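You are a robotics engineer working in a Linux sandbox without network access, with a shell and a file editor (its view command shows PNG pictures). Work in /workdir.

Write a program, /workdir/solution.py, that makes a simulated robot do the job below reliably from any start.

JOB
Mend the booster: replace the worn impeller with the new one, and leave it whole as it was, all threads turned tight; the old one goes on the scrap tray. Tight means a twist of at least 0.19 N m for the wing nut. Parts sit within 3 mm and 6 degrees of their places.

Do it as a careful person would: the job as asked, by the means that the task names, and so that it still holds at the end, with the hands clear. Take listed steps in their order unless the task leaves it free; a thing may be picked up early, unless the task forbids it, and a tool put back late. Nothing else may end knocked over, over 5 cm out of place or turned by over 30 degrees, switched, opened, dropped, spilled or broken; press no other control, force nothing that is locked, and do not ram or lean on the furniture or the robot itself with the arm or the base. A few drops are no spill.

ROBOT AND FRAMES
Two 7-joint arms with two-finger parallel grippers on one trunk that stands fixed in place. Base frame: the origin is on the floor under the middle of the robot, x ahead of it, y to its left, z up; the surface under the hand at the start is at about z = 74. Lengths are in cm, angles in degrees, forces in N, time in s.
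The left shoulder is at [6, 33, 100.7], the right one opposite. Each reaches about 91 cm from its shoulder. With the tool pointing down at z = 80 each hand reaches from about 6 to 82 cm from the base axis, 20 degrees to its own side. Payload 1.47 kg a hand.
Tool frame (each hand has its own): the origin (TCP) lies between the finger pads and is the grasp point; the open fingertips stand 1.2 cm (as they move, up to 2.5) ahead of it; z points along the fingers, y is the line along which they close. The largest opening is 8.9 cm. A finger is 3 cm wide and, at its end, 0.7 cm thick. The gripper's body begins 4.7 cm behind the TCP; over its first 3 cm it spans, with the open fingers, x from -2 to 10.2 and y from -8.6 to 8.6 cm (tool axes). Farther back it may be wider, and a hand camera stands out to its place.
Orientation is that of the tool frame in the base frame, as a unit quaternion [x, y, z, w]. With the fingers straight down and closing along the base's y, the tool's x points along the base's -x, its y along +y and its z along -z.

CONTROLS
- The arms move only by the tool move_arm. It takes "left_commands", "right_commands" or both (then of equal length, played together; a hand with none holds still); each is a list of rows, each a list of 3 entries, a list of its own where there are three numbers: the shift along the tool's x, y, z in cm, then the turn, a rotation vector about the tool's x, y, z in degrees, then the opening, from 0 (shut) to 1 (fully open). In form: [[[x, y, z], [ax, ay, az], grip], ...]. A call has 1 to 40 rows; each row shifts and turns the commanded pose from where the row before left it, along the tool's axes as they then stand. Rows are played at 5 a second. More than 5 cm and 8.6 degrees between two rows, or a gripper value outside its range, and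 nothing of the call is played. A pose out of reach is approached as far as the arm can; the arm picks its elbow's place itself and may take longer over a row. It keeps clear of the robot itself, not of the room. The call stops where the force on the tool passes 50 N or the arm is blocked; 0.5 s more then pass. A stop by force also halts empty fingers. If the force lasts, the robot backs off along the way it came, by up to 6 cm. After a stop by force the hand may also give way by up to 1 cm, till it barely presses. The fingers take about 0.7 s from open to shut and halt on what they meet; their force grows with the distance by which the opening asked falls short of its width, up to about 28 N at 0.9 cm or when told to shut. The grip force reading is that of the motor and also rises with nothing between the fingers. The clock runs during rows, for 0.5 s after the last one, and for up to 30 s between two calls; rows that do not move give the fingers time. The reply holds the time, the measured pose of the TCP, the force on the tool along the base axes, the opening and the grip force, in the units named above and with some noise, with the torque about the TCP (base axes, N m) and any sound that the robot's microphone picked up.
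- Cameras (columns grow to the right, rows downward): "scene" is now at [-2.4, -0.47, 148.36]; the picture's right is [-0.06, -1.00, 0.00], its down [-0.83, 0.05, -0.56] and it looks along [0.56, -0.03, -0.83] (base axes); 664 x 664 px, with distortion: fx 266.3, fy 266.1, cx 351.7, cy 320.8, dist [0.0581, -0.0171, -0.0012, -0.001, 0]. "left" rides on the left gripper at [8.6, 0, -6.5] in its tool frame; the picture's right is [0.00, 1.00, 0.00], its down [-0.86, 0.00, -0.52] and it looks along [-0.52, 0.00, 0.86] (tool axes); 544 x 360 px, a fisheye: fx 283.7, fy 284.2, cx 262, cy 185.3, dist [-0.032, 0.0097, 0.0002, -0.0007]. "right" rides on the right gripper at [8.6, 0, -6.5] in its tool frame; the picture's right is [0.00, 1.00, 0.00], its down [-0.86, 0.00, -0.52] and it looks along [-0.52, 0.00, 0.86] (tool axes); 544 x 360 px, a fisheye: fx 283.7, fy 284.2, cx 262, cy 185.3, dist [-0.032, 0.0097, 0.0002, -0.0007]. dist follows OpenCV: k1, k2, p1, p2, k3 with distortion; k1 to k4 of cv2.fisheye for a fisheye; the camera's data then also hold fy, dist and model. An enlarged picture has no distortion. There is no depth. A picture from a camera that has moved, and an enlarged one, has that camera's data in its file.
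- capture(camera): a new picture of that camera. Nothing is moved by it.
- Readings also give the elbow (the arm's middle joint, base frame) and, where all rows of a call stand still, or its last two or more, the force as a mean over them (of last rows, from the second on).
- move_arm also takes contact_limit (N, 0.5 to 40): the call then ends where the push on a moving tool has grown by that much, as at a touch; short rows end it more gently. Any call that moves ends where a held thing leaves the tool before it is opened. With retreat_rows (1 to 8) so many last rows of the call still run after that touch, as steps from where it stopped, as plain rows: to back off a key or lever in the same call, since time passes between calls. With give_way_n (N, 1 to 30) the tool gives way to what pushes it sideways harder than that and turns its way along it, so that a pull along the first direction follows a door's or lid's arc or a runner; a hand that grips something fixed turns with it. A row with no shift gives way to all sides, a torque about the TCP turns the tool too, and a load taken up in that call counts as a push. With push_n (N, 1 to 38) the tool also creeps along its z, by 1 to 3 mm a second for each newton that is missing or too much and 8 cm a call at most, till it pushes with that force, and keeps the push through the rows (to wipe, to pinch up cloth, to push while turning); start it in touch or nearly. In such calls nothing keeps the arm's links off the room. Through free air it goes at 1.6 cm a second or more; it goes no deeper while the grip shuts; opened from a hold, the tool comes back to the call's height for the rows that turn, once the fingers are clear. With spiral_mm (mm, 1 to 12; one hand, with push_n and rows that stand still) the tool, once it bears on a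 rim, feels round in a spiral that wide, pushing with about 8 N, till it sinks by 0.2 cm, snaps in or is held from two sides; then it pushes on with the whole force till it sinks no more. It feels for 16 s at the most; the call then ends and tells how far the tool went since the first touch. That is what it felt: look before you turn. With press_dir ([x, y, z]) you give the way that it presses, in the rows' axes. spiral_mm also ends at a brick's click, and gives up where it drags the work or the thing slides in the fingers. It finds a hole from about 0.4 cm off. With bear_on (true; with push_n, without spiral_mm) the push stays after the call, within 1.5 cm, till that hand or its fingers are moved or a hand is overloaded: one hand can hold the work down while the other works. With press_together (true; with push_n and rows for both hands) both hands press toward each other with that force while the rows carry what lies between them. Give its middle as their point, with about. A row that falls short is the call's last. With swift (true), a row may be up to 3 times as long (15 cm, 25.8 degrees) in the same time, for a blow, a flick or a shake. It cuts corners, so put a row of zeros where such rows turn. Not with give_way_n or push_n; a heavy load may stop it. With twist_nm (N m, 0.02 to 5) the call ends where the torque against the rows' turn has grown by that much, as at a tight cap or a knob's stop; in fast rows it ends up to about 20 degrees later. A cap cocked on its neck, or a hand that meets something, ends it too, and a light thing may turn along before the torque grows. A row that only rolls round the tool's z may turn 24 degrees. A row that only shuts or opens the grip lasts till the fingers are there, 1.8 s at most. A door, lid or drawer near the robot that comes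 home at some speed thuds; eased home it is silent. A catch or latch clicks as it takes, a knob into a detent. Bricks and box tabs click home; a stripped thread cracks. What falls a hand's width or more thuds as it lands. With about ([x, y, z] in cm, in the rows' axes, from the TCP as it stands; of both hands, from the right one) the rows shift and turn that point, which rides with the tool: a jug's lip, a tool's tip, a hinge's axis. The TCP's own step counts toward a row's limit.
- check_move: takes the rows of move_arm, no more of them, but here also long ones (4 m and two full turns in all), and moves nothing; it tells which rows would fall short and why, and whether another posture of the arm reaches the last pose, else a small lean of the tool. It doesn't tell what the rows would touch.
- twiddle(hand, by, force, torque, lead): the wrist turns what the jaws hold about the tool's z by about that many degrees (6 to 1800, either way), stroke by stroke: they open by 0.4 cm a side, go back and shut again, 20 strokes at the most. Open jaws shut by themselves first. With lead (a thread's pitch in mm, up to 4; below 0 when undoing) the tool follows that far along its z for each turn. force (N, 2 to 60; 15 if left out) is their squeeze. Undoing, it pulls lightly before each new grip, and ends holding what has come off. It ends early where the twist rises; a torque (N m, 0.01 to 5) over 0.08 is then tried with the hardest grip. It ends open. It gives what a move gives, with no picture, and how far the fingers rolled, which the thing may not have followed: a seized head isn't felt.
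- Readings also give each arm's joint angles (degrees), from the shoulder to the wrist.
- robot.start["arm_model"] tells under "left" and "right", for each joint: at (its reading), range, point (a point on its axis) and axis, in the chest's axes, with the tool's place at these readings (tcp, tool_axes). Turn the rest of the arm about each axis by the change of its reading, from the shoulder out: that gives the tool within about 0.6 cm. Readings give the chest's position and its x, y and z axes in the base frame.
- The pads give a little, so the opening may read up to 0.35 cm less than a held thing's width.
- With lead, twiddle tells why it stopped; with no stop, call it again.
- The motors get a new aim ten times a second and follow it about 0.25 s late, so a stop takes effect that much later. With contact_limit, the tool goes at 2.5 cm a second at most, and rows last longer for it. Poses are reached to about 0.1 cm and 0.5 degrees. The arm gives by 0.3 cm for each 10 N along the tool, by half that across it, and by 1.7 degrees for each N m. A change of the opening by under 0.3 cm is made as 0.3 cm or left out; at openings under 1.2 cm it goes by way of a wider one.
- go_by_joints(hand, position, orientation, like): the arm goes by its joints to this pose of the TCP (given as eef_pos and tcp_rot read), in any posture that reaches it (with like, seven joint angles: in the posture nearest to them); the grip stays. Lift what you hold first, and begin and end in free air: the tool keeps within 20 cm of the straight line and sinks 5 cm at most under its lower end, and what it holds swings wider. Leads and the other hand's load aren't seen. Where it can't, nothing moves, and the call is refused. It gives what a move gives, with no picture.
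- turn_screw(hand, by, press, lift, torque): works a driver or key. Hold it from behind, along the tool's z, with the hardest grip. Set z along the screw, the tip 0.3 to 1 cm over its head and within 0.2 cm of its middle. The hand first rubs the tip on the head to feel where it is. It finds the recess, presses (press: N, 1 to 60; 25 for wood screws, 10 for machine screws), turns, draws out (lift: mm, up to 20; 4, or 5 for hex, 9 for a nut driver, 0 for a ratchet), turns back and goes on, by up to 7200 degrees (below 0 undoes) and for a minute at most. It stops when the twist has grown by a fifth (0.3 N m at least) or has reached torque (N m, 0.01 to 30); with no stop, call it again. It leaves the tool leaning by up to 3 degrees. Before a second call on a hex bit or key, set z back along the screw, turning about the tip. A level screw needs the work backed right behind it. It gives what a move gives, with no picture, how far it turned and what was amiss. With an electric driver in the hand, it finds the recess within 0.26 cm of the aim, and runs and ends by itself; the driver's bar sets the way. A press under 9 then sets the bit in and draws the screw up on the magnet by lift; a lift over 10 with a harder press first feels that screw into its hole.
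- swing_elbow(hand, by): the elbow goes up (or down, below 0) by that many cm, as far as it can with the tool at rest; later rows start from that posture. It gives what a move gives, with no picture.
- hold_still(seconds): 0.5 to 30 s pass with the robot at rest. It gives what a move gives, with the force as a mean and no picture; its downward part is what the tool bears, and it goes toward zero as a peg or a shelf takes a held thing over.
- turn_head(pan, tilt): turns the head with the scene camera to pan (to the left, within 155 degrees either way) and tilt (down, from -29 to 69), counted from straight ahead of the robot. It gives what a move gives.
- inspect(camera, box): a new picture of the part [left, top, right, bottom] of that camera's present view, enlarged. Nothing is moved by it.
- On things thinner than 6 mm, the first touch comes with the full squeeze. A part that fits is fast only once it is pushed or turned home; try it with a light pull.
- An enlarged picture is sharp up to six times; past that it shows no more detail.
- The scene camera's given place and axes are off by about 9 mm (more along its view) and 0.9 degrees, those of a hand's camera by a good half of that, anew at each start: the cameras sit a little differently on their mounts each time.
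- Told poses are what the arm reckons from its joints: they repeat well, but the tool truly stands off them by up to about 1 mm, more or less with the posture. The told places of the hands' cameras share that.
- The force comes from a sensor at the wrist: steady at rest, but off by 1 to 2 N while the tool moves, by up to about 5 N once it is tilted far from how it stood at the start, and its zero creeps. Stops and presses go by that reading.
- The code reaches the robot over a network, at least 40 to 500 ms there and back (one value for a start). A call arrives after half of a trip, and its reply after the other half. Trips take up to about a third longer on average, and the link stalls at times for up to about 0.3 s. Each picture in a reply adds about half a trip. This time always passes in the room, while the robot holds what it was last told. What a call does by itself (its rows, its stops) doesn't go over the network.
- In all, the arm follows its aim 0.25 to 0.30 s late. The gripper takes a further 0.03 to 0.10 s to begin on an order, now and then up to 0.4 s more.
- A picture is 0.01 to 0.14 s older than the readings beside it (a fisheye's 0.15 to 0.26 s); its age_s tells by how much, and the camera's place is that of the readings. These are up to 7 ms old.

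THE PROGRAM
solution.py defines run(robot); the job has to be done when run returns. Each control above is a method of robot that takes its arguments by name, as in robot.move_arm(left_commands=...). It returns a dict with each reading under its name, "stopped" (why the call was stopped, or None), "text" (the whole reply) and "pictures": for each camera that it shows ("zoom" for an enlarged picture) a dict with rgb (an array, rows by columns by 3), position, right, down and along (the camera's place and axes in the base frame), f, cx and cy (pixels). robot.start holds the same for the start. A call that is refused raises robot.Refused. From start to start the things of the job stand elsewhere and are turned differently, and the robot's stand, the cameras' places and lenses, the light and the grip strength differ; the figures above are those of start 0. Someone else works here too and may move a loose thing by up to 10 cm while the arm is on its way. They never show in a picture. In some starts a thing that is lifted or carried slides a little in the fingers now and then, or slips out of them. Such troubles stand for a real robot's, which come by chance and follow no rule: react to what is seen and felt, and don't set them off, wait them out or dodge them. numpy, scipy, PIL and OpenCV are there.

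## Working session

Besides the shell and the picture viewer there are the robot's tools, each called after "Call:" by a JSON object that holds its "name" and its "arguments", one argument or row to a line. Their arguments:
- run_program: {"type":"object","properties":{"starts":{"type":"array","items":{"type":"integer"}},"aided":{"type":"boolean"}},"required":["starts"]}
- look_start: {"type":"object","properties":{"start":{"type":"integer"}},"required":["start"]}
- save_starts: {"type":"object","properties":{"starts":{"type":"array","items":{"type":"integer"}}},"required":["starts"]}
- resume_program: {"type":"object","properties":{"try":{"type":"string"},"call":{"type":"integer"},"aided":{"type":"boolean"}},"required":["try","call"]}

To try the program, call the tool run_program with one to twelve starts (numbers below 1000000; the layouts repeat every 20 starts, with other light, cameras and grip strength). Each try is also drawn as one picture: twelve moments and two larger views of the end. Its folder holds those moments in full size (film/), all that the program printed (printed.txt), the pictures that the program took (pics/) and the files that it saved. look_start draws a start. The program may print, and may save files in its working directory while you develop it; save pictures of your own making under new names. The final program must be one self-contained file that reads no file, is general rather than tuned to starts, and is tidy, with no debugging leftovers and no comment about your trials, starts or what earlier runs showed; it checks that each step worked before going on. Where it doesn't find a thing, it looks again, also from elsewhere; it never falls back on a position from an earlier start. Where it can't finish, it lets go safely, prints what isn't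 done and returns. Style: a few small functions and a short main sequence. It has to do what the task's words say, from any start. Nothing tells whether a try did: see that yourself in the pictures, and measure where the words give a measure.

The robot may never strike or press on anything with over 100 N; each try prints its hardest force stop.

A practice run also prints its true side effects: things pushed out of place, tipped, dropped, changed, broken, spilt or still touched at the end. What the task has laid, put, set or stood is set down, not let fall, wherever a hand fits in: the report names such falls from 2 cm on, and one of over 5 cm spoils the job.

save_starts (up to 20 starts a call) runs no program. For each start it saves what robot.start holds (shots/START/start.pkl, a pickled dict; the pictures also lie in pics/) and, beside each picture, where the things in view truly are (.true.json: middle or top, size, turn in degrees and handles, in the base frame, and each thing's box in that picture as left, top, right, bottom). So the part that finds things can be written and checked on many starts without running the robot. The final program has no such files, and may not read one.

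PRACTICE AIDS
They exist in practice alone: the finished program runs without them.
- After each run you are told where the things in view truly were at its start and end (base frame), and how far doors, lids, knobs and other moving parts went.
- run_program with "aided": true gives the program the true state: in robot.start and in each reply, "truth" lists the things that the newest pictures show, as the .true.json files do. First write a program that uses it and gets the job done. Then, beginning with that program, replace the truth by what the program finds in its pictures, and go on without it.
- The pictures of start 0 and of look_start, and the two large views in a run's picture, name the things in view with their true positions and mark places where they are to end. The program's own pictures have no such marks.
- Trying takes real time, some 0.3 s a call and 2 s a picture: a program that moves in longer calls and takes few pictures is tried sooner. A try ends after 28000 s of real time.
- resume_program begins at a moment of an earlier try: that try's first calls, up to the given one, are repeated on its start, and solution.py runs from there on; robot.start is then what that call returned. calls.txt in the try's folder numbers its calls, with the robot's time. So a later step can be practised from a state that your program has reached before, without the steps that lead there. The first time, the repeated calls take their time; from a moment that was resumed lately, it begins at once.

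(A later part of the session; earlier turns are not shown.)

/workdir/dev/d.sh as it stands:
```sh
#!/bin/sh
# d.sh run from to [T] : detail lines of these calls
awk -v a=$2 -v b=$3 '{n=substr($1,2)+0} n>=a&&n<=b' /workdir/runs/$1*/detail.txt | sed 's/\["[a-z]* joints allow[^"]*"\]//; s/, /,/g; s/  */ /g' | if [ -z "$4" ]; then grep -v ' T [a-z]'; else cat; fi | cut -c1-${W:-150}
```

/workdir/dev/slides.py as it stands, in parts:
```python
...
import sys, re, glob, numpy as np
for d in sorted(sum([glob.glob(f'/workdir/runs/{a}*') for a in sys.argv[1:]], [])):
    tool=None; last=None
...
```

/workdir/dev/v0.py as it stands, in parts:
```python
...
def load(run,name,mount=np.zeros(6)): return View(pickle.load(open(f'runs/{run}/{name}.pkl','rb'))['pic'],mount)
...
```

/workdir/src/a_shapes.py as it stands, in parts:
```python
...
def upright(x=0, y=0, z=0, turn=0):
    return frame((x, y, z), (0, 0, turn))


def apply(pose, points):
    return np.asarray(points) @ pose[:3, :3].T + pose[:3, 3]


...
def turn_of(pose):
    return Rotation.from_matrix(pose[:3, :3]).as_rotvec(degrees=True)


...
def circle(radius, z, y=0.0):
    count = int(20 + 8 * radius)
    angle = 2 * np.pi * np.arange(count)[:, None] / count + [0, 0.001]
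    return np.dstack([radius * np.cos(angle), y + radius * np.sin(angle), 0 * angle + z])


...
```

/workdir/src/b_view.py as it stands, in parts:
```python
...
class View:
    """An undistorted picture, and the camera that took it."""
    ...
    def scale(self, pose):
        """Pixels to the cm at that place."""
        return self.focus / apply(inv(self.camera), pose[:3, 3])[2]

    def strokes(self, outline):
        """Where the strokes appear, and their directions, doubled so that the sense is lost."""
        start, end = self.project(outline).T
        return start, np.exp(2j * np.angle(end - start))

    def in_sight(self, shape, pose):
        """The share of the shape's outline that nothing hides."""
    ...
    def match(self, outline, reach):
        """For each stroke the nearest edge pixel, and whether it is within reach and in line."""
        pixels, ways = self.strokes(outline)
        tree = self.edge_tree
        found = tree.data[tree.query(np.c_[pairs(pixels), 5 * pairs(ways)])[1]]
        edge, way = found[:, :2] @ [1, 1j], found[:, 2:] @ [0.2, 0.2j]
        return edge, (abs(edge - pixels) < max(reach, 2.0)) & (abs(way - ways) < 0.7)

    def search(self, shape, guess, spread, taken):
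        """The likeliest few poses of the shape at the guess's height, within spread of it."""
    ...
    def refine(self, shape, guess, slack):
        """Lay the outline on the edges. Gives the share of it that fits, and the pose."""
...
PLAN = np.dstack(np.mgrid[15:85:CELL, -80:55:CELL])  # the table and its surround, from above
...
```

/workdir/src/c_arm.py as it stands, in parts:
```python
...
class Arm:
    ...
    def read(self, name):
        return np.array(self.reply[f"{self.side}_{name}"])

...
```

```bash
cd /workdir
W=200 dev/d.sh 017_start13 246 257 T | grep -v "T \(scrap\|spares\|pump\|wing\|booster\|new\|diff\)"; W=200 dev/d.sh 017_start13 133 139 T | grep -v "T \(scrap\|spares\|pump\|wing\|booster\|new\|diff\)"; cat dev/t1.py dev/t3.py; ls runs/017_start13/pics | head -5
```

```text
[246 431s] find PUMP pic 43 0.88 [39.53,-38.8,73.91] [0.0,-0.0] h8.2 d [-0.02,-0.04,-0.0] [0.0,-0.0,-0.1]
[246 431s] grasp cover wall 922
[247 436s] r 16 [33.57,22.34,105.97] [0.5,0.1] h63.5 F [0.0,-0.6,0.0] T [0.07,0.0,0.0] w 8.88 0.1 J7 13.0 
[248 436s] find COVER pic 44 0.92 [33.66,22.16,73.94] [-0.1,-0.1] h59.9 d [-0.05,-0.1,-0.01] [-0.0,0.0,0.0]
[249 441s] r 7 [33.66,22.16,85.19] [0.4,-0.1] h60.3 F [-0.1,-0.3,-0.2] T [0.04,-0.02,-0.01] w 4.08 0.1 J7 22.5 
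[250 441s] find COVER pic 45 0.96 [33.56,22.29,73.97] [-0.0,0.0] h60.0 d [0.07,0.15,0.03] [-0.0,0.0,0.1]
[251 446s] r 14 {'contact_limit': 6} [33.6,22.27,79.19] [-0.1,0.1] h59.9 F [-0.4,-0.3,0.2] T [0.04,-0.06,0.0] w 4.08 0.1 J7 25.4 
[252 447s] r 1 [33.6,22.27,79.2] [-0.1,0.1] h59.9 F [-0.4,-1.0,1.0] T [0.06,-0.08,-0.1] w 3.21 27.9 J7 25.4 
[253 452s] r 21 [36.28,-39.31,100.8] [-0.2,0.2] h8.0 F [-0.3,-0.1,-4.1] T [0.02,-0.04,0.0] w 3.21 28.1 J7 -24.9 
[253 452s] T casing cover [36.2,-39.3,96.5] -79.0 1 94.1
[254 452s] find PUMP pic 46 0.81 [39.52,-38.75,73.92] [0.0,0.0] h8.3 d [-0.01,0.06,0.01] [0.0,0.0,0.1]
[254 452s] lower wall 951
[255 452s] T casing cover [36.2,-39.2,96.5] -79.0 1 94.1
[255 452s] refine COVER pic 47 0.18 [36.41,-39.28,95.89] [-0.2,1.6] h7.9 d [0.14,-0.02,0.32] [-0.1,1.4,-0.3]
[256 455s] r 10 [39.61,-38.8,96.92] [-0.1,-0.2] h8.1 F [-0.4,-0.9,4.7] T [0.17,0.06,0.0] w 3.21 27.4 J7 -22.9 
[256 455s] T casing cover [39.5,-38.8,92.7] -78.0 2 90.2
[257 456s] r 26 {'contact_limit': 2.5} [39.64,-38.75,96.92] [-0.2,-0.2] h8.0 F [-0.5,-0.4,-3.0] T [0.02,-0.08,-0.01] w 3.21 27.9 J7 -22.7 ['stopped in row 3 (right hand): the force on the tool changed
[257 456s] T casing cover [39.5,-38.7,92.7] -78.0 3 90.1
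[133 270s] r 1 [39.53,-38.83,96.43] [0.1,0.1] h8.1 F [-0.4,-0.5,-4.4] T [0.08,-0.07,0.0] w 3.21 27.9 J7 -23.4 
[133 270s] T casing cover [39.5,-38.8,93.6] -82.0 0 91.2
[133 270s] free_spot cover wall 647
[134 270s] -> [33.5,22.25,74.0] [0.0,0.0] h0.0
[135 275s] r 21 [33.58,22.24,82.21] [0.3,-0.0] h59.9 F [-0.1,-0.2,-4.2] T [0.02,-0.01,0.0] w 3.21 28.4 J7 24.5 
[135 275s] T casing cover [33.5,22.2,79.0] -29.0 0 76.7
[135 275s] lower wall 657
[136 275s] refine COVER pic 17 0.98 [33.5,22.21,76.68] [0.2,0.2] h60.5 d [-0.03,0.0,-0.33] [0.1,0.3,0.5]
[137 277s] r 6 [33.56,22.24,80.27] [-0.3,-0.2] h59.3 F [0.1,-0.6,-4.3] T [0.08,0.02,0.0] w 3.21 27.4 J7 25.9 
[137 277s] T casing cover [33.5,22.2,77.1] -30.0 0 74.7
[138 279s] r 9 {'contact_limit': 2.5} [33.63,22.27,79.48] [-0.1,-0.4] h59.3 F [-0.3,-0.4,-2.2] T [0.13,0.08,0.01] w 3.21 27.2 J7 26.8 ['stopped in row 8 (right hand): the force on the tool changed by 
[138 279s] T casing cover [33.6,22.3,76.3] -30.0 0 74.0
[138 279s] -> -0.05
[139 281s] r 7 [33.57,22.24,85.47] [-0.1,-0.2] h59.3 F [-0.3,-0.5,0.0] T [0.07,-0.05,0.0] w 4.08 0.1 J7 24.6 
[139 281s] take_off diffuser wall 667
[139 281s] grasp diffuser wall 667
import pickle, time, sys
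exec(open('src/a_shapes.py').read()+open('src/b_view.py').read())
np.set_printoptions(precision=2,suppress=True,linewidth=150)
c=np.load('dev/cal1.npy'); M=frame(c[:3],c[3:6])
def draw(v,shape,pose,label=''):
    im=v.rgb.copy(); im[v.edges!=0]=(im[v.edges!=0]*0.4+[0,150,150]).astype(np.uint8)
    o=apply(pose,v.in_sight(shape,pose)); p,_=v.strokes(o); g=v.match(o,0.05*v.scale(pose))[1]
    for q,k in zip(p,g): cv2.circle(im,(int(round(q.real)),int(round(q.imag))),2,(0,255,0) if k else (255,0,0),-1)
    cv2.putText(im,label,(5,20),0,0.6,(255,0,255),2)
    return cv2.resize(im,(400,400),interpolation=cv2.INTER_AREA)
P=(47.15,-15.73)
tests=[('002','z1',COVER,upright(*P,88.5,20)),('002','z3',IMPELLER,upright(44.7,-46,74.4,24)),('002','z4',IMPELLER,upright(44.7,-46,74.4,24)),
('003','a0',NUT,upright(49.4,-21.93,89.3,20)),('003','a2',NUT,upright(49.4,-21.93,89.3,20)),('003','b1',NUT,upright(44.9,-9.52,89.3,20)),('003','b4',NUT,upright(44.9,-9.52,89.3,20)),
('007','nut0',NUT,upright(33,-35,74,120)),('007','nut1',NUT,upright(33,-35,74,120)),('007','dif0',DIFFUSER,upright(*P,87.9,20)),('007','dif1',DIFFUSER,upright(*P,87.9,20)),
('008','imp0',IMPELLER,upright(*P,86.8,20)),('008','imp1',IMPELLER,upright(*P,86.8,20)),('008','sh0',PUMP,upright(*P,74,20)),('008','sh1',PUMP,upright(*P,74,20)),('006','n1',STUD,upright(44.9,-9.52,90.4,20))]
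if __name__=='__main__':
  out=[]
  for run,n,sh,T in tests:
    v=View(pickle.load(open(f'runs/{run}_start1/{n}.pkl','rb'))['pic'],M); t=time.time()
    s,p=v.find(sh,frame((1,-.7,0))@T@upright(turn=17),3,[1,1,.03,.1,.1,10])
    print(run,n,f'{s:.2f}',p[:3,3]-T[:3,3],turn_of(inv(T)@p),f'{time.time()-t:.1f}s')
    out.append(draw(v,sh,p,f'{n} {s:.2f}'))
  cv2.imwrite('pics/m.png',np.vstack([np.hstack(out[i:i+4]) for i in range(0,16,4)])[...,::-1])
from t1 import *
out=[]
for run,n,sh in [('007','cov1',COVER),('008','i0',IMPELLER),('008','i1',IMPELLER),('009','i1',IMPELLER),('006','n1',NUT)][1:]:
    d=pickle.load(open(f'runs/{run}_start1/{n}.pkl','rb'))
    tool=frame(d['pos'],Rotation.from_quat(d['quat']).as_rotvec(degrees=True))
    w=sh.width/2
    finger=np.r_[box((-1.5,1.5),(w,w+.9),[2.55]),box((-1.5,1.5),(w,w+2.2),[-3])]
    v=View(d['pic'],M,[apply(tool,f) for f in around(2,finger)])
    T=tool@DOWN@upright(z=-sh.grip)
    s,p=v.refine(sh,T,[1,.1,1,.3,10,1])
    print(run,n,f'{s:.2f}',(inv(T)@p)[:3,3],turn_of(inv(T)@p))
    im=v.rgb
    for f in v.screens: cv2.polylines(v.rgb,[cv2.convexHull(pairs(v.project(f)).astype(np.int32))],True,(255,255,0))
    out.append(draw(v,sh,p,f'{n} {s:.2f}'))
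cv2.imwrite('pics/m.png',np.hstack(out)[...,::-1])
000_left.json
000_left.png
000_right.json
000_right.png
000_scene.json
```

```bash
cd /workdir && cat > dev/rec.py <<'E'
"""offline access to a run's fits"""
import pickle, time, sys, glob
exec(open('/workdir/src/a_shapes.py').read()+open('/workdir/src/b_view.py').read())
np.set_printoptions(precision=2,suppress=True,linewidth=150)
def fits(run):
    d=glob.glob(f'/workdir/runs/{run}')[0]
    F=pickle.load(open(d+'/fits.pkl','rb')); Z=sorted(glob.glob(d+'/pics/*_zoom.png'))
    for f in F: f['file']=Z[f['call']]; f['run']=run; f['S']=globals().get(f['shape'] or '')
    return F
def view(f,screens=None):
    t=f['told']; v=View(dict(rgb=cv2.imread(f['file'])[...,::-1].copy(),f=f['f'],cx=f['c'].real,cy=f['c'].imag,right=t[:3,0],down=t[:3,1],along=t[:3,2],position=t[:3,3]))
    v.camera=f['camera']; v.screens=f['screens'] if screens is None else screens; return v
def draw(v,shape,pose,label='',size=400):
    im=v.rgb.copy(); im[v.edges!=0]=(im[v.edges!=0]*0.5+[0,110,110]).astype(np.uint8)
    o=apply(pose,v.in_sight(shape,pose)); p,_=v.strokes(o); g=v.match(o,0.05*v.scale(pose))[1] if len(o) else []
    for q,k in zip(p,g): cv2.circle(im,(int(round(q.real)),int(round(q.imag))),2,(0,255,0) if k else (255,0,0),-1)
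    im=cv2.resize(im,(size,size),interpolation=cv2.INTER_AREA)
    cv2.putText(im,label,(5,16),0,0.5,(255,0,255),1); return im
def sheet(ims,cols=3,name='pics/m.png'):
    ims=ims+[ims[0]*0]*(-len(ims)%cols)
    cv2.imwrite('/workdir/'+name,np.vstack([np.hstack(ims[i:i+cols]) for i in range(0,len(ims),cols)])[...,::-1])
E
cat > dev/t4.py <<'E'
from rec import *
G=np.array([1, 0.3, 1, 0.3, 3, 1])
out=[]
for run,pic in [('017_start0',27),('017_start6',47),('017_start6',49),('017_start13',47),('017_start13',49),('017_start6',27),('016_start9',11),('016_start9',64),('016_start9',70)]:
    f=[f for f in fits(run) if f['call']==pic]
    if not f: continue
    f=f[0]; v=view(f); t=time.time()
    R=[v.refine(f['S'],f['guess']@upright(z=-d),G) for d in np.arange(0,1.7,.3)]
    s,p=max(R,key=lambda r:r[0])
    print(run,pic,np.array([r[0] for r in R]),(inv(f['guess'])@p)[:3,3],turn_of(inv(f['guess'])@p),f'{time.time()-t:.1f}')
    out.append(draw(v,f['S'],p,f'{run} {s:.2f}'))
sheet(out)
E
cd dev && python3 t4.py
```

```text
017_start0 27 [0.38 0.95 0.95 0.4  0.4  0.29] [ 0.02 -0.02 -0.49] [0.03 0.2  0.41] 0.3
017_start6 47 [0.33 0.42 0.91 0.91 0.5  0.31] [ 0.01  0.11 -0.71] [ 0.57  1.13 -0.75] 0.3
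017_start6 49 [0.44 0.95 0.95 0.95 0.43 0.35] [ 0.    0.08 -0.67] [-0.38 -0.46  0.01] 0.3
017_start13 47 [0.18 0.3  0.39 0.9  0.91 0.91] [-0.06 -0.04 -1.32] [-0.4   0.58  3.14] 0.3
017_start13 49 [0.29 0.41 0.38 0.84 0.84 0.46] [-0.07  0.23 -1.11] [ 3.52 -0.34  0.84] 0.3
017_start6 27 [0.97 0.97 0.97 0.41 0.37 0.21] [ 0.14  0.13 -0.25] [ 0.22 -1.09  0.05] 0.3
016_start9 11 [0.69 0.66 0.59 0.42 0.52 0.45] [ 0.59 -0.02 -0.52] [-0.16 -6.29  0.82] 0.3
016_start9 64 [0.84 0.74 0.79 0.49 0.5  0.43] [-0.1  -0.08  0.19] [-0.13 -1.88  0.66] 0.3
016_start9 70 [0.91 0.84 0.75 0.49 0.52 0.52] [-0.01  0.01  0.04] [-0.13  2.09 -0.2 ] 0.3
```

View /workdir/pics/m.png

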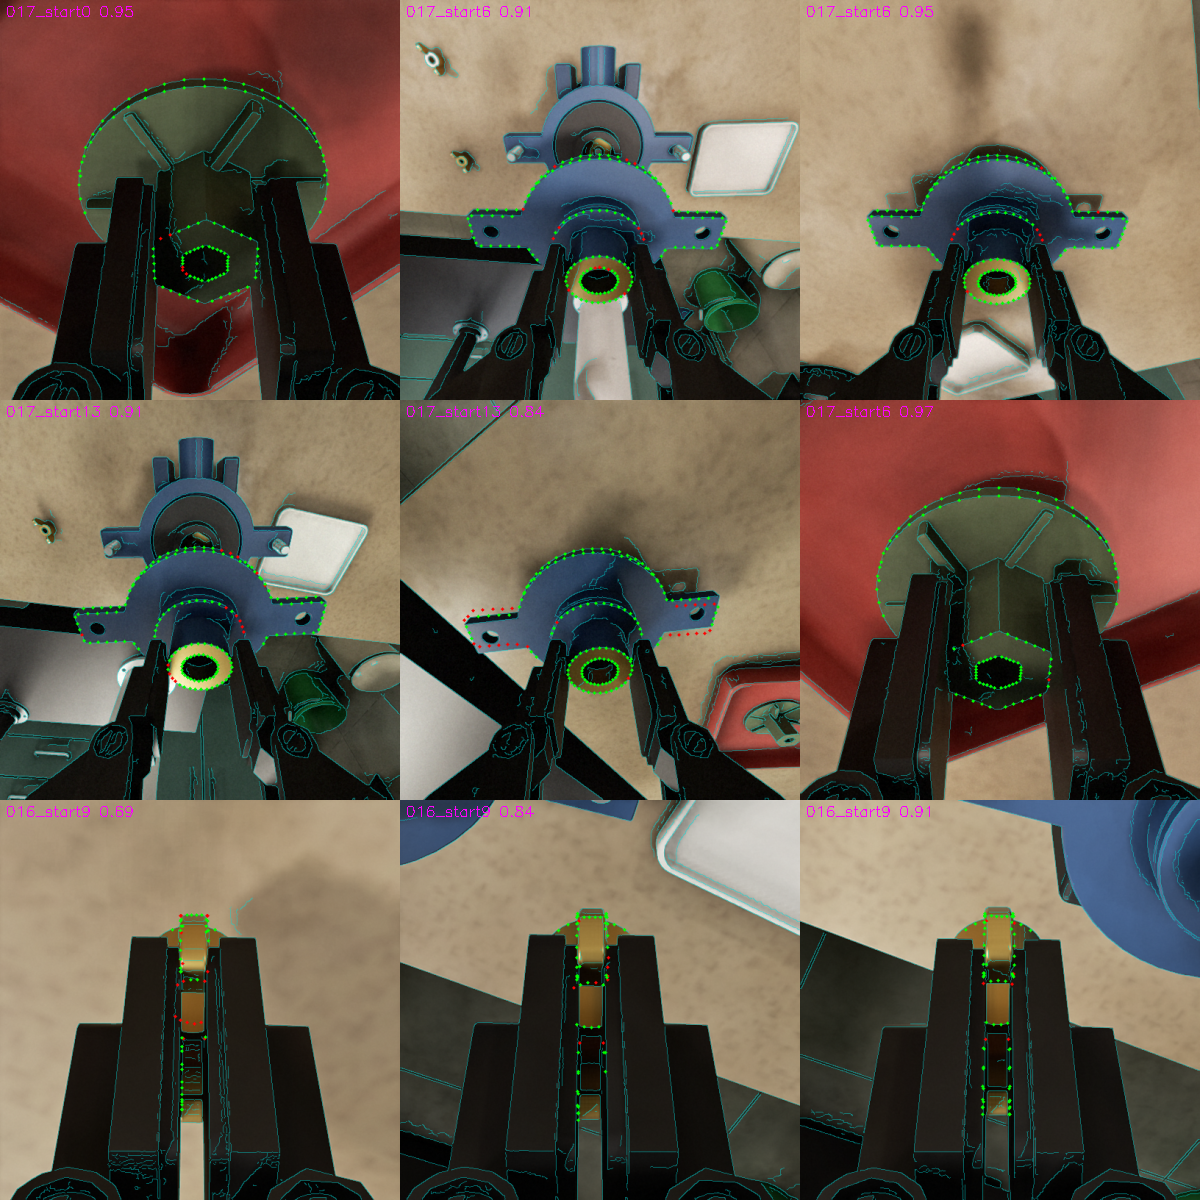

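```bash
cd /workdir
cat > dev/forces.py <<'E'
import sys, re, glob, numpy as np
for d in sorted(sum([glob.glob(f'/workdir/runs/{a}*') for a in sys.argv[1:]], [])):
    step=None; R={}; short=[]
    for l in open(d+'/detail.txt'):
        m=re.match(r'\[\d+ \d+s\] (take_off|scrap|put_on|tighten) (.*?) wall',l)
        if m: step=m[1][:3]+' '+m[2][:5]
        m=re.search(r' F \[(.*?)\] T \[(.*?)\] w (\S+) (\S+)',l)
        if m and step: R.setdefault(step,[]).append([*eval(m[1]),*eval(m[2]),float(m[4])])
        m=re.match(r'\[\d+ \d+s\]   -> (-?[\d.]+)$',l)
        if m: short.append(float(m[1]))
    R={k:np.array(v) for k,v in R.items()}
    g=lambda k,f:f'{f(R[k]):.2f}' if k in R else '-'
    print(d[14:],'pull',g('scr worn ',lambda a:a[:,2].min()),'grip',g('scr worn ',lambda a:a[:,6].max()),'side',f'{max(np.hypot(a[:,0],a[:,1]).max() for a in R.values()):.1f}' if R else '','short',short)
E
python3 dev/forces.py 016 017; W=170 dev/d.sh 017_start3 275 292 T | grep -v "T \(scrap\|spares\|pump\|booster\|new\|diff\|casing\)" | cut -c1-150; grep "T wing nut \[39.[89], -27" runs/017_start3/detail.txt | tail -5;  grep -n "torque grew\|twist" runs/017_start3/detail.txt | grep stopped | cut -c1-160
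```

```text
016_start12 pull -0.80 grip 0.20 side 3.4 short [0.07, 0.06, 0.0, 0.05]
016_start3 pull -14.30 grip 28.40 side 4.9 short [-0.03, -0.06, 0.11, 0.06]
016_start5 pull -0.20 grip 0.20 side 4.2 short [0.1, -0.06, 0.05, 0.05]
016_start9 pull -21.50 grip 28.20 side 4.2 short [-0.19, -0.24, 0.05, 0.1, 0.08, 0.08, 0.12, 0.04, 0.01, 0.59, 0.65]
017_start0 pull -11.60 grip 28.30 side 7.6 short [-0.01, 0.02, 0.03, 0.04, 0.54]
017_start10 pull -21.50 grip 28.40 side 5.2 short [-0.0, 0.01, -0.0, 0.0, 0.01, 0.03, -0.14, -0.02, -0.07, 0.72, 0.77]
017_start11 pull -10.30 grip 28.60 side 4.7 short [0.0, -0.01, -0.03, 0.06, 0.04, 0.03, -0.1, 0.06, 0.04, 0.78, 0.74]
017_start12 pull -13.80 grip 28.30 side 3.9 short [0.01, -0.02, -0.03, 0.06]
017_start13 pull -19.70 grip 28.10 side 5.1 short [0.01, -0.05, -0.05, -0.0, -0.01, -0.01, 0.02, 2.02, 1.12]
017_start14 pull - grip - side 3.2 short [0.01]
017_start3 pull -14.20 grip 28.80 side 7.5 short [-0.0, -0.03, -0.02, 0.05, 0.08, -0.08, 0.02, -0.04, 0.77, 0.7]
017_start4 pull - grip - side 4.3 short [-0.05]
017_start5 pull -12.40 grip 29.00 side 6.6 short [0.02, 0.01, 0.07, 0.03, 0.11, 0.01, -0.04, 0.06, 0.75, 0.76]
017_start6 pull -7.80 grip 28.30 side 6.3 short [0.01, 0.11, -0.0, 0.01, 0.02, -0.08, -0.07, 0.72, 0.67]
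017_start7 pull -14.80 grip 28.40 side 5.1 short [-0.02, 0.01, -0.03, 0.06, 0.07, 0.13, -0.02, 0.05, 0.01, 0.76, 0.73]
017_start8 pull -1.90 grip 28.10 side 5.8 short [0.02, -0.0, 0.02, -0.0, 0.06, -0.04, 0.05, 0.08, 0.82, 0.78]
[275 498s] r 1 [51.14,-4.29,77.99] [-0.1,-0.1] h29.8 F [0.4,0.6,1.5] T [-0.09,0.05,0.02] w 0.38 25.9 J7 -6.9 
[275 498s] T wing nut [51.2,-4.3,75.0] -60.0 0 74.0
[276 501s] r 13 [39.15,-27.87,100.28] [0.1,-0.1] h22.4 F [0.7,0.6,1.3] T [-0.09,0.11,0.01] w 0.38 25.7 J7 0.7 
[276 501s] T wing nut [39.3,-27.9,97.4] -68.0 0 96.3
[277 501s] find STUD pic 55 1.00 [39.81,-27.73,90.4] [-0.0,0.0] h-157.5 d [-0.14,-0.07,-0.0] [-0.0,0.0,0.0]
[277 501s] lower wall 1012
[278 501s] T wing nut [39.3,-27.8,97.3] -67.0 0 96.3
[278 501s] refine NUT pic 56 0.76 [39.21,-27.84,96.32] [-1.0,-1.4] h-156.6 d [-0.0,-0.1,0.05] [-0.8,-1.4,0.9]
[279 504s] r 10 [39.64,-27.68,94.9] [0.1,-0.1] h22.4 F [0.5,0.5,1.4] T [-0.09,0.08,0.02] w 0.38 26.6 J7 0.8 
[279 504s] T wing nut [39.7,-27.7,92.0] -67.0 0 91.0
[280 506s] r 15 {'contact_limit': 2.5} [39.7,-27.74,94.09] [-0.0,-0.1] h22.4 F [2.0,-1.7,1.0] T [-0.2,0.09,0.01] w 0.38 25.6 J7 0.6 ['stopped in row 7
[280 506s] T wing nut [39.8,-27.8,91.1] -68.0 0 90.1
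[281 507s] r 1 [39.71,-27.74,94.03] [-0.1,-0.1] h22.3 F [0.4,-2.3,1.5] T [-0.19,0.06,0.01] w 0.38 25.9 J7 0.8 
[281 507s] T wing nut [39.8,-27.7,91.1] -68.0 0 90.0
[282 508s] r 1 [39.72,-27.75,94.02] [-0.0,-0.1] h22.4 F [-0.9,-0.8,5.7] T [-0.14,0.15,0.02] w 0.38 25.7 J7 0.6 
[282 508s] T wing nut [39.9,-27.8,91.1] -68.0 0 90.0
[283 508s] r 1 [39.68,-27.74,94.07] [-0.2,-0.1] h22.3 F [2.3,-2.4,0.7] T [-0.21,0.01,0.01] w 0.38 26.3 J7 0.9 
[283 508s] T wing nut [39.8,-27.8,91.1] -68.0 1 90.1
[283 508s] -> 0.77
[283 508s] screw_tight wall 1034
[284 510s] r 5 {'twist_nm': 0.12} [39.74,-27.67,94.02] [0.2,-0.0] h-81.2 F [2.7,0.3,-0.9] T [-0.09,0.03,0.01] w 0.38 26.2 J7 95.8 
[284 510s] T wing nut [39.8,-27.8,91.1] -171.0 0 90.0
[285 513s] r 11 [39.74,-27.75,94.21] [-0.2,-0.1] h99.0 F [0.2,0.5,1.4] T [-0.09,0.04,0.01] w 4.58 0.0 J7 -67.9 
[286 514s] r 1 [39.74,-27.74,94.11] [-0.2,0.0] h98.4 F [-0.2,0.2,1.7] T [-0.12,0.05,0.02] w 0.38 25.8 J7 -67.5 
[287 517s] r 8 {'twist_nm': 0.12} [39.78,-27.83,94.09] [-0.1,0.1] h-81.8 F [-0.5,-2.9,1.9] T [-0.06,0.07,0.03] w 0.38 25.7 J7 96.1 
[287 517s] T wing nut [39.8,-27.8,91.0] 8.0 0 90.0
[288 520s] r 11 [39.86,-27.87,93.84] [0.2,0.5] h98.1 F [0.3,0.6,1.3] T [-0.1,0.04,0.01] w 4.58 0.0 J7 -67.6 
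[289 522s] r 1 [39.81,-27.89,93.85] [0.2,0.5] h98.0 F [-1.7,-0.4,1.3] T [-0.11,0.11,0.0] w 0.38 26.1 J7 -67.6 
[290 524s] r 8 {'twist_nm': 0.12} [39.8,-27.69,93.82] [-0.1,0.3] h-81.7 F [-2.2,4.6,1.5] T [0.21,0.15,0.03] w 0.38 26.0 J7 95.7 
[290 524s] T wing nut [39.8,-27.8,90.9] -172.0 0 89.9
[291 528s] r 11 [39.84,-27.76,93.87] [0.0,0.2] h98.1 F [0.3,0.5,1.4] T [-0.08,0.05,0.01] w 4.58 0.0 J7 -68.4 
[292 529s] r 1 [39.8,-27.77,93.86] [0.0,0.2] h98.0 F [0.4,0.6,1.2] T [-0.09,0.06,0.0] w 0.38 26.0 J7 -68.4 
[319 590s]       T wing nut [39.8, -27.9, 90.4] 8.0 0 89.4
[320 592s]       T wing nut [39.8, -27.9, 90.3] -154.0 0 89.3
[321 593s]       T wing nut [39.8, -27.9, 90.3] -156.0 0 89.3
[322 594s]       T wing nut [39.8, -27.9, 90.3] -160.0 0 89.3
[370 691s]       T wing nut [39.8, -27.8, 90.3] -160.0 0 89.3
525:[320 592s]   r 8 {'twist_nm': 0.12} [39.76, -27.83, 93.23] [-0.3, 0.2] h-64.0 F [0.5, 1.3, 1.6] T [-0.15, 0.06, -0.25] w 0.38 26.1 J7 78.1 ['stopped in row 
609:[377 706s]   r 8 {'twist_nm': 0.12} [37.91, -14.73, 93.27] [0.0, 0.2] h18.1 F [1.3, 0.2, 1.3] T [-0.05, 0.16, -0.27] w 0.38 25.8 J7 15.0 ['stopped in row 7 
```

```bash
cd /workdir && W=130 dev/d.sh 016_start9 212 221 T | grep -v "T \(scrap\|spares\|pump\|wing\|new\|diff\|casing\)"; for s in 10 13 8; do n=$(grep "grasp worn" runs/017_start$s/brief.txt | head -1 | sed 's/\[\([0-9]*\).*/\1/'); echo S$s;  W=130 dev/d.sh 017_start$s $((n+6)) $((n+14)) T | grep -v "T \(scrap\|spares\|pump\|wing\|new\|diff\|casing\)"; done
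```

```text
[212 445s] r 1 [55.98,-25.26,90.42] [-0.1,-0.1] h8.9 F [-0.1,1.1,-0.2] T [0.02,-0.03,-0.05] w 2.01 27.6 J7 6.1 
[213 446s] r 1 [55.97,-25.26,90.42] [-0.1,-0.1] h8.9 F [1.3,0.8,-4.7] T [0.11,-0.05,0.01] w 2.01 28.1 J7 6.1 
[214 447s] r 1 [55.98,-25.26,90.42] [-0.1,-0.1] h8.9 F [-1.0,0.5,-9.5] T [0.06,-0.13,0.0] w 2.01 27.6 J7 6.1 
[215 448s] r 1 [55.98,-25.26,90.42] [-0.1,-0.1] h8.9 F [1.2,0.7,-13.8] T [0.01,-0.07,0.03] w 2.01 27.8 J7 6.1 
[216 448s] r 1 [55.98,-25.26,90.42] [-0.1,0.0] h8.9 F [0.6,0.8,-16.9] T [0.08,-0.14,-0.03] w 2.01 28.2 J7 6.1 
[217 449s] r 1 [55.94,-25.27,90.48] [-0.1,0.1] h8.9 F [1.3,0.8,-20.5] T [0.04,-0.11,0.0] w 2.01 27.9 J7 6.0 
[218 450s] r 1 [55.87,-25.23,90.57] [-0.1,0.4] h8.9 F [0.9,0.1,-21.5] T [0.03,-0.09,0.01] w 2.01 28.2 J7 6.0 
[218 450s] T worn impeller [55.8,-25.3,88.1] -81.0 0 86.9
[219 451s] r 1 [55.93,-25.26,90.79] [-0.1,0.4] h8.9 F [1.1,-0.4,-21.4] T [0.02,-0.06,0.0] w 2.01 27.9 J7 6.0 
[219 451s] T worn impeller [55.9,-25.3,88.3] -81.0 0 87.1
[220 452s] r 1 [56.3,-25.21,92.87] [-0.3,-0.7] h9.1 F [0.6,0.2,-0.5] T [-0.05,0.06,0.01] w 2.01 27.6 J7 5.2 
[220 452s] T worn impeller [56.3,-25.2,90.4] -81.0 1 89.2
[220 452s] free_spot worn impeller wall 875
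[221 452s] T worn impeller [56.2,-25.3,90.5] -81.0 1 89.3
[221 452s] -> [43.75,-8.25,74.0] [0.0,0.0] h0.0
S10
[169 316s] r 1 [43.6,-10.49,90.34] [-0.2,-0.1] h3.3 F [-0.1,-2.0,0.6] T [-0.03,0.03,0.03] w 2.0 27.9 J7 27.4 
[170 317s] r 1 [43.6,-10.49,90.35] [-0.2,-0.1] h3.4 F [2.4,0.4,-4.8] T [0.02,0.09,-0.01] w 2.0 27.8 J7 27.3 
[171 317s] r 1 [43.6,-10.49,90.35] [-0.2,-0.1] h3.4 F [-1.2,0.3,-7.1] T [0.01,-0.04,-0.01] w 2.0 28.1 J7 27.3 
[172 318s] r 1 [43.6,-10.49,90.35] [-0.2,-0.1] h3.4 F [1.5,1.6,-13.7] T [0.0,-0.04,-0.06] w 2.0 28.0 J7 27.3 
[173 319s] r 1 [43.61,-10.52,90.34] [-0.1,0.0] h3.0 F [1.0,2.4,-18.0] T [0.01,-0.03,0.04] w 2.0 27.7 J7 27.6 
[174 320s] r 1 [43.57,-10.54,90.38] [-0.2,0.2] h2.7 F [1.4,0.6,-20.9] T [0.02,0.0,0.0] w 2.0 27.9 J7 27.8 
[174 320s] T worn impeller [43.5,-10.5,88.0] -88.0 0 86.8
[175 320s] r 1 [43.52,-10.52,90.55] [-0.3,0.0] h3.4 F [1.3,0.1,-21.0] T [0.03,-0.03,0.0] w 2.0 27.9 J7 27.5 
[175 320s] T worn impeller [43.5,-10.5,88.2] -87.0 0 87.0
[176 321s] r 1 [43.56,-10.53,90.72] [-0.3,0.0] h3.4 F [1.0,0.7,-21.5] T [0.02,-0.01,0.01] w 2.0 27.5 J7 27.4 
[176 321s] T worn impeller [43.6,-10.5,88.4] -87.0 0 87.2
[177 322s] r 1 [43.61,-10.52,91.13] [-0.3,0.0] h3.4 F [0.1,0.6,-19.4] T [-0.02,0.02,-0.01] w 2.0 28.2 J7 27.3 
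[177 322s] T worn impeller [43.6,-10.5,88.8] -87.0 0 87.6
S13
[166 322s] r 1 [39.49,-38.76,90.31] [-0.0,-0.1] h8.3 F [-0.1,-0.6,0.5] T [0.09,-0.02,0.01] w 2.0 27.6 J7 -21.7 
[167 323s] r 1 [39.49,-38.76,90.31] [-0.0,-0.1] h8.3 F [1.3,-0.7,-4.0] T [-0.01,-0.13,-0.03] w 2.0 27.2 J7 -21.7 
[168 324s] r 1 [39.49,-38.76,90.31] [-0.0,-0.1] h8.3 F [0.5,0.2,-9.2] T [0.09,-0.08,0.0] w 2.0 27.5 J7 -21.7 
[169 324s] r 1 [39.49,-38.76,90.31] [-0.0,-0.1] h8.3 F [-0.5,1.1,-12.9] T [0.07,-0.02,-0.02] w 2.0 28.1 J7 -21.7 
[170 325s] r 1 [39.44,-38.77,90.33] [0.1,-0.1] h8.3 F [2.5,-0.4,-17.7] T [0.09,-0.12,0.0] w 2.0 28.1 J7 -21.7 
[170 325s] T booster pump [39.7,-38.7,82.2] -82.0 0 74.0
[170 325s] T worn impeller [39.5,-38.7,88.0] -82.0 0 86.8
[171 326s] r 1 [39.39,-38.72,90.45] [0.1,0.2] h8.3 F [1.2,-1.5,-19.3] T [0.05,-0.07,0.0] w 2.0 27.6 J7 -21.6 
[171 326s] T worn impeller [39.5,-38.7,88.1] -82.0 0 86.9
[172 327s] r 1 [39.45,-38.77,90.59] [0.1,0.2] h8.3 F [0.5,0.5,-19.7] T [0.11,-0.06,0.0] w 2.0 27.5 J7 -21.7 
[172 327s] T booster pump [39.8,-38.7,82.2] -82.0 0 74.0
[172 327s] T worn impeller [39.5,-38.7,88.3] -82.0 0 87.1
[173 328s] r 1 [39.44,-38.72,90.93] [-0.1,0.0] h8.1 F [-1.2,-1.2,-18.5] T [0.04,0.03,0.0] w 2.0 27.8 J7 -21.4 
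[173 328s] T worn impeller [39.5,-38.7,88.6] -82.0 0 87.4
[174 328s] r 1 [39.51,-38.74,91.61] [-0.1,-0.1] h8.3 F [-1.4,0.2,-12.6] T [0.04,0.0,0.0] w 2.0 27.7 J7 -21.5 
[174 328s] T worn impeller [39.6,-38.7,89.3] -82.0 0 88.1
S8
[167 374s] r 1 [47.65,-24.25,90.35] [-0.1,0.0] h16.8 F [0.6,-1.1,-0.2] T [-0.08,-0.02,0.01] w 2.0 28.1 J7 -4.9 
[168 375s] r 1 [47.65,-24.25,90.48] [-0.1,0.1] h16.8 F [0.5,-0.6,-1.7] T [-0.03,0.03,0.01] w 2.0 28.1 J7 -4.9 
[168 375s] T worn impeller [47.6,-24.3,88.1] -73.0 0 86.9
[169 376s] r 1 [47.66,-24.24,90.71] [-0.1,0.0] h16.8 F [0.2,-0.4,-1.5] T [0.04,0.01,0.01] w 2.0 27.9 J7 -4.9 
[169 376s] T worn impeller [47.6,-24.3,88.4] -73.0 0 87.2
[170 377s] r 1 [47.67,-24.24,91.02] [-0.1,0.0] h16.8 F [0.2,-0.4,-1.5] T [0.05,0.01,0.0] w 2.0 27.7 J7 -4.9 
[170 377s] T worn impeller [47.6,-24.3,88.7] -73.0 0 87.5
[171 378s] r 1 [47.62,-24.24,91.42] [-0.1,0.0] h16.8 F [0.2,-0.3,-1.9] T [0.04,0.01,0.0] w 2.0 28.0 J7 -4.9 
[171 378s] T worn impeller [47.6,-24.3,89.1] -73.0 0 87.9
[172 379s] r 1 [47.62,-24.26,91.93] [-0.1,0.0] h16.8 F [0.7,-0.1,-1.6] T [0.02,0.05,0.0] w 2.0 28.0 J7 -5.0 
[172 379s] T worn impeller [47.6,-24.3,89.6] -73.0 0 88.4
[173 380s] r 1 [47.71,-24.24,92.64] [-0.1,-0.1] h16.8 F [0.2,-0.2,-1.6] T [0.03,0.01,0.01] w 2.0 27.9 J7 -5.0 
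[173 380s] T worn impeller [47.7,-24.3,90.3] -73.0 0 89.1
[174 384s] r 14 [44.52,15.92,106.01] [0.1,-0.1] h51.8 F [0.0,-0.2,-1.4] T [0.04,-0.01,0.0] w 2.0 27.7 J7 5.4 
[174 384s] T worn impeller [44.6,15.9,103.7] -38.0 0 102.5
[175 384s] T worn impeller [44.6,15.8,103.7] -38.0 0 102.5
```

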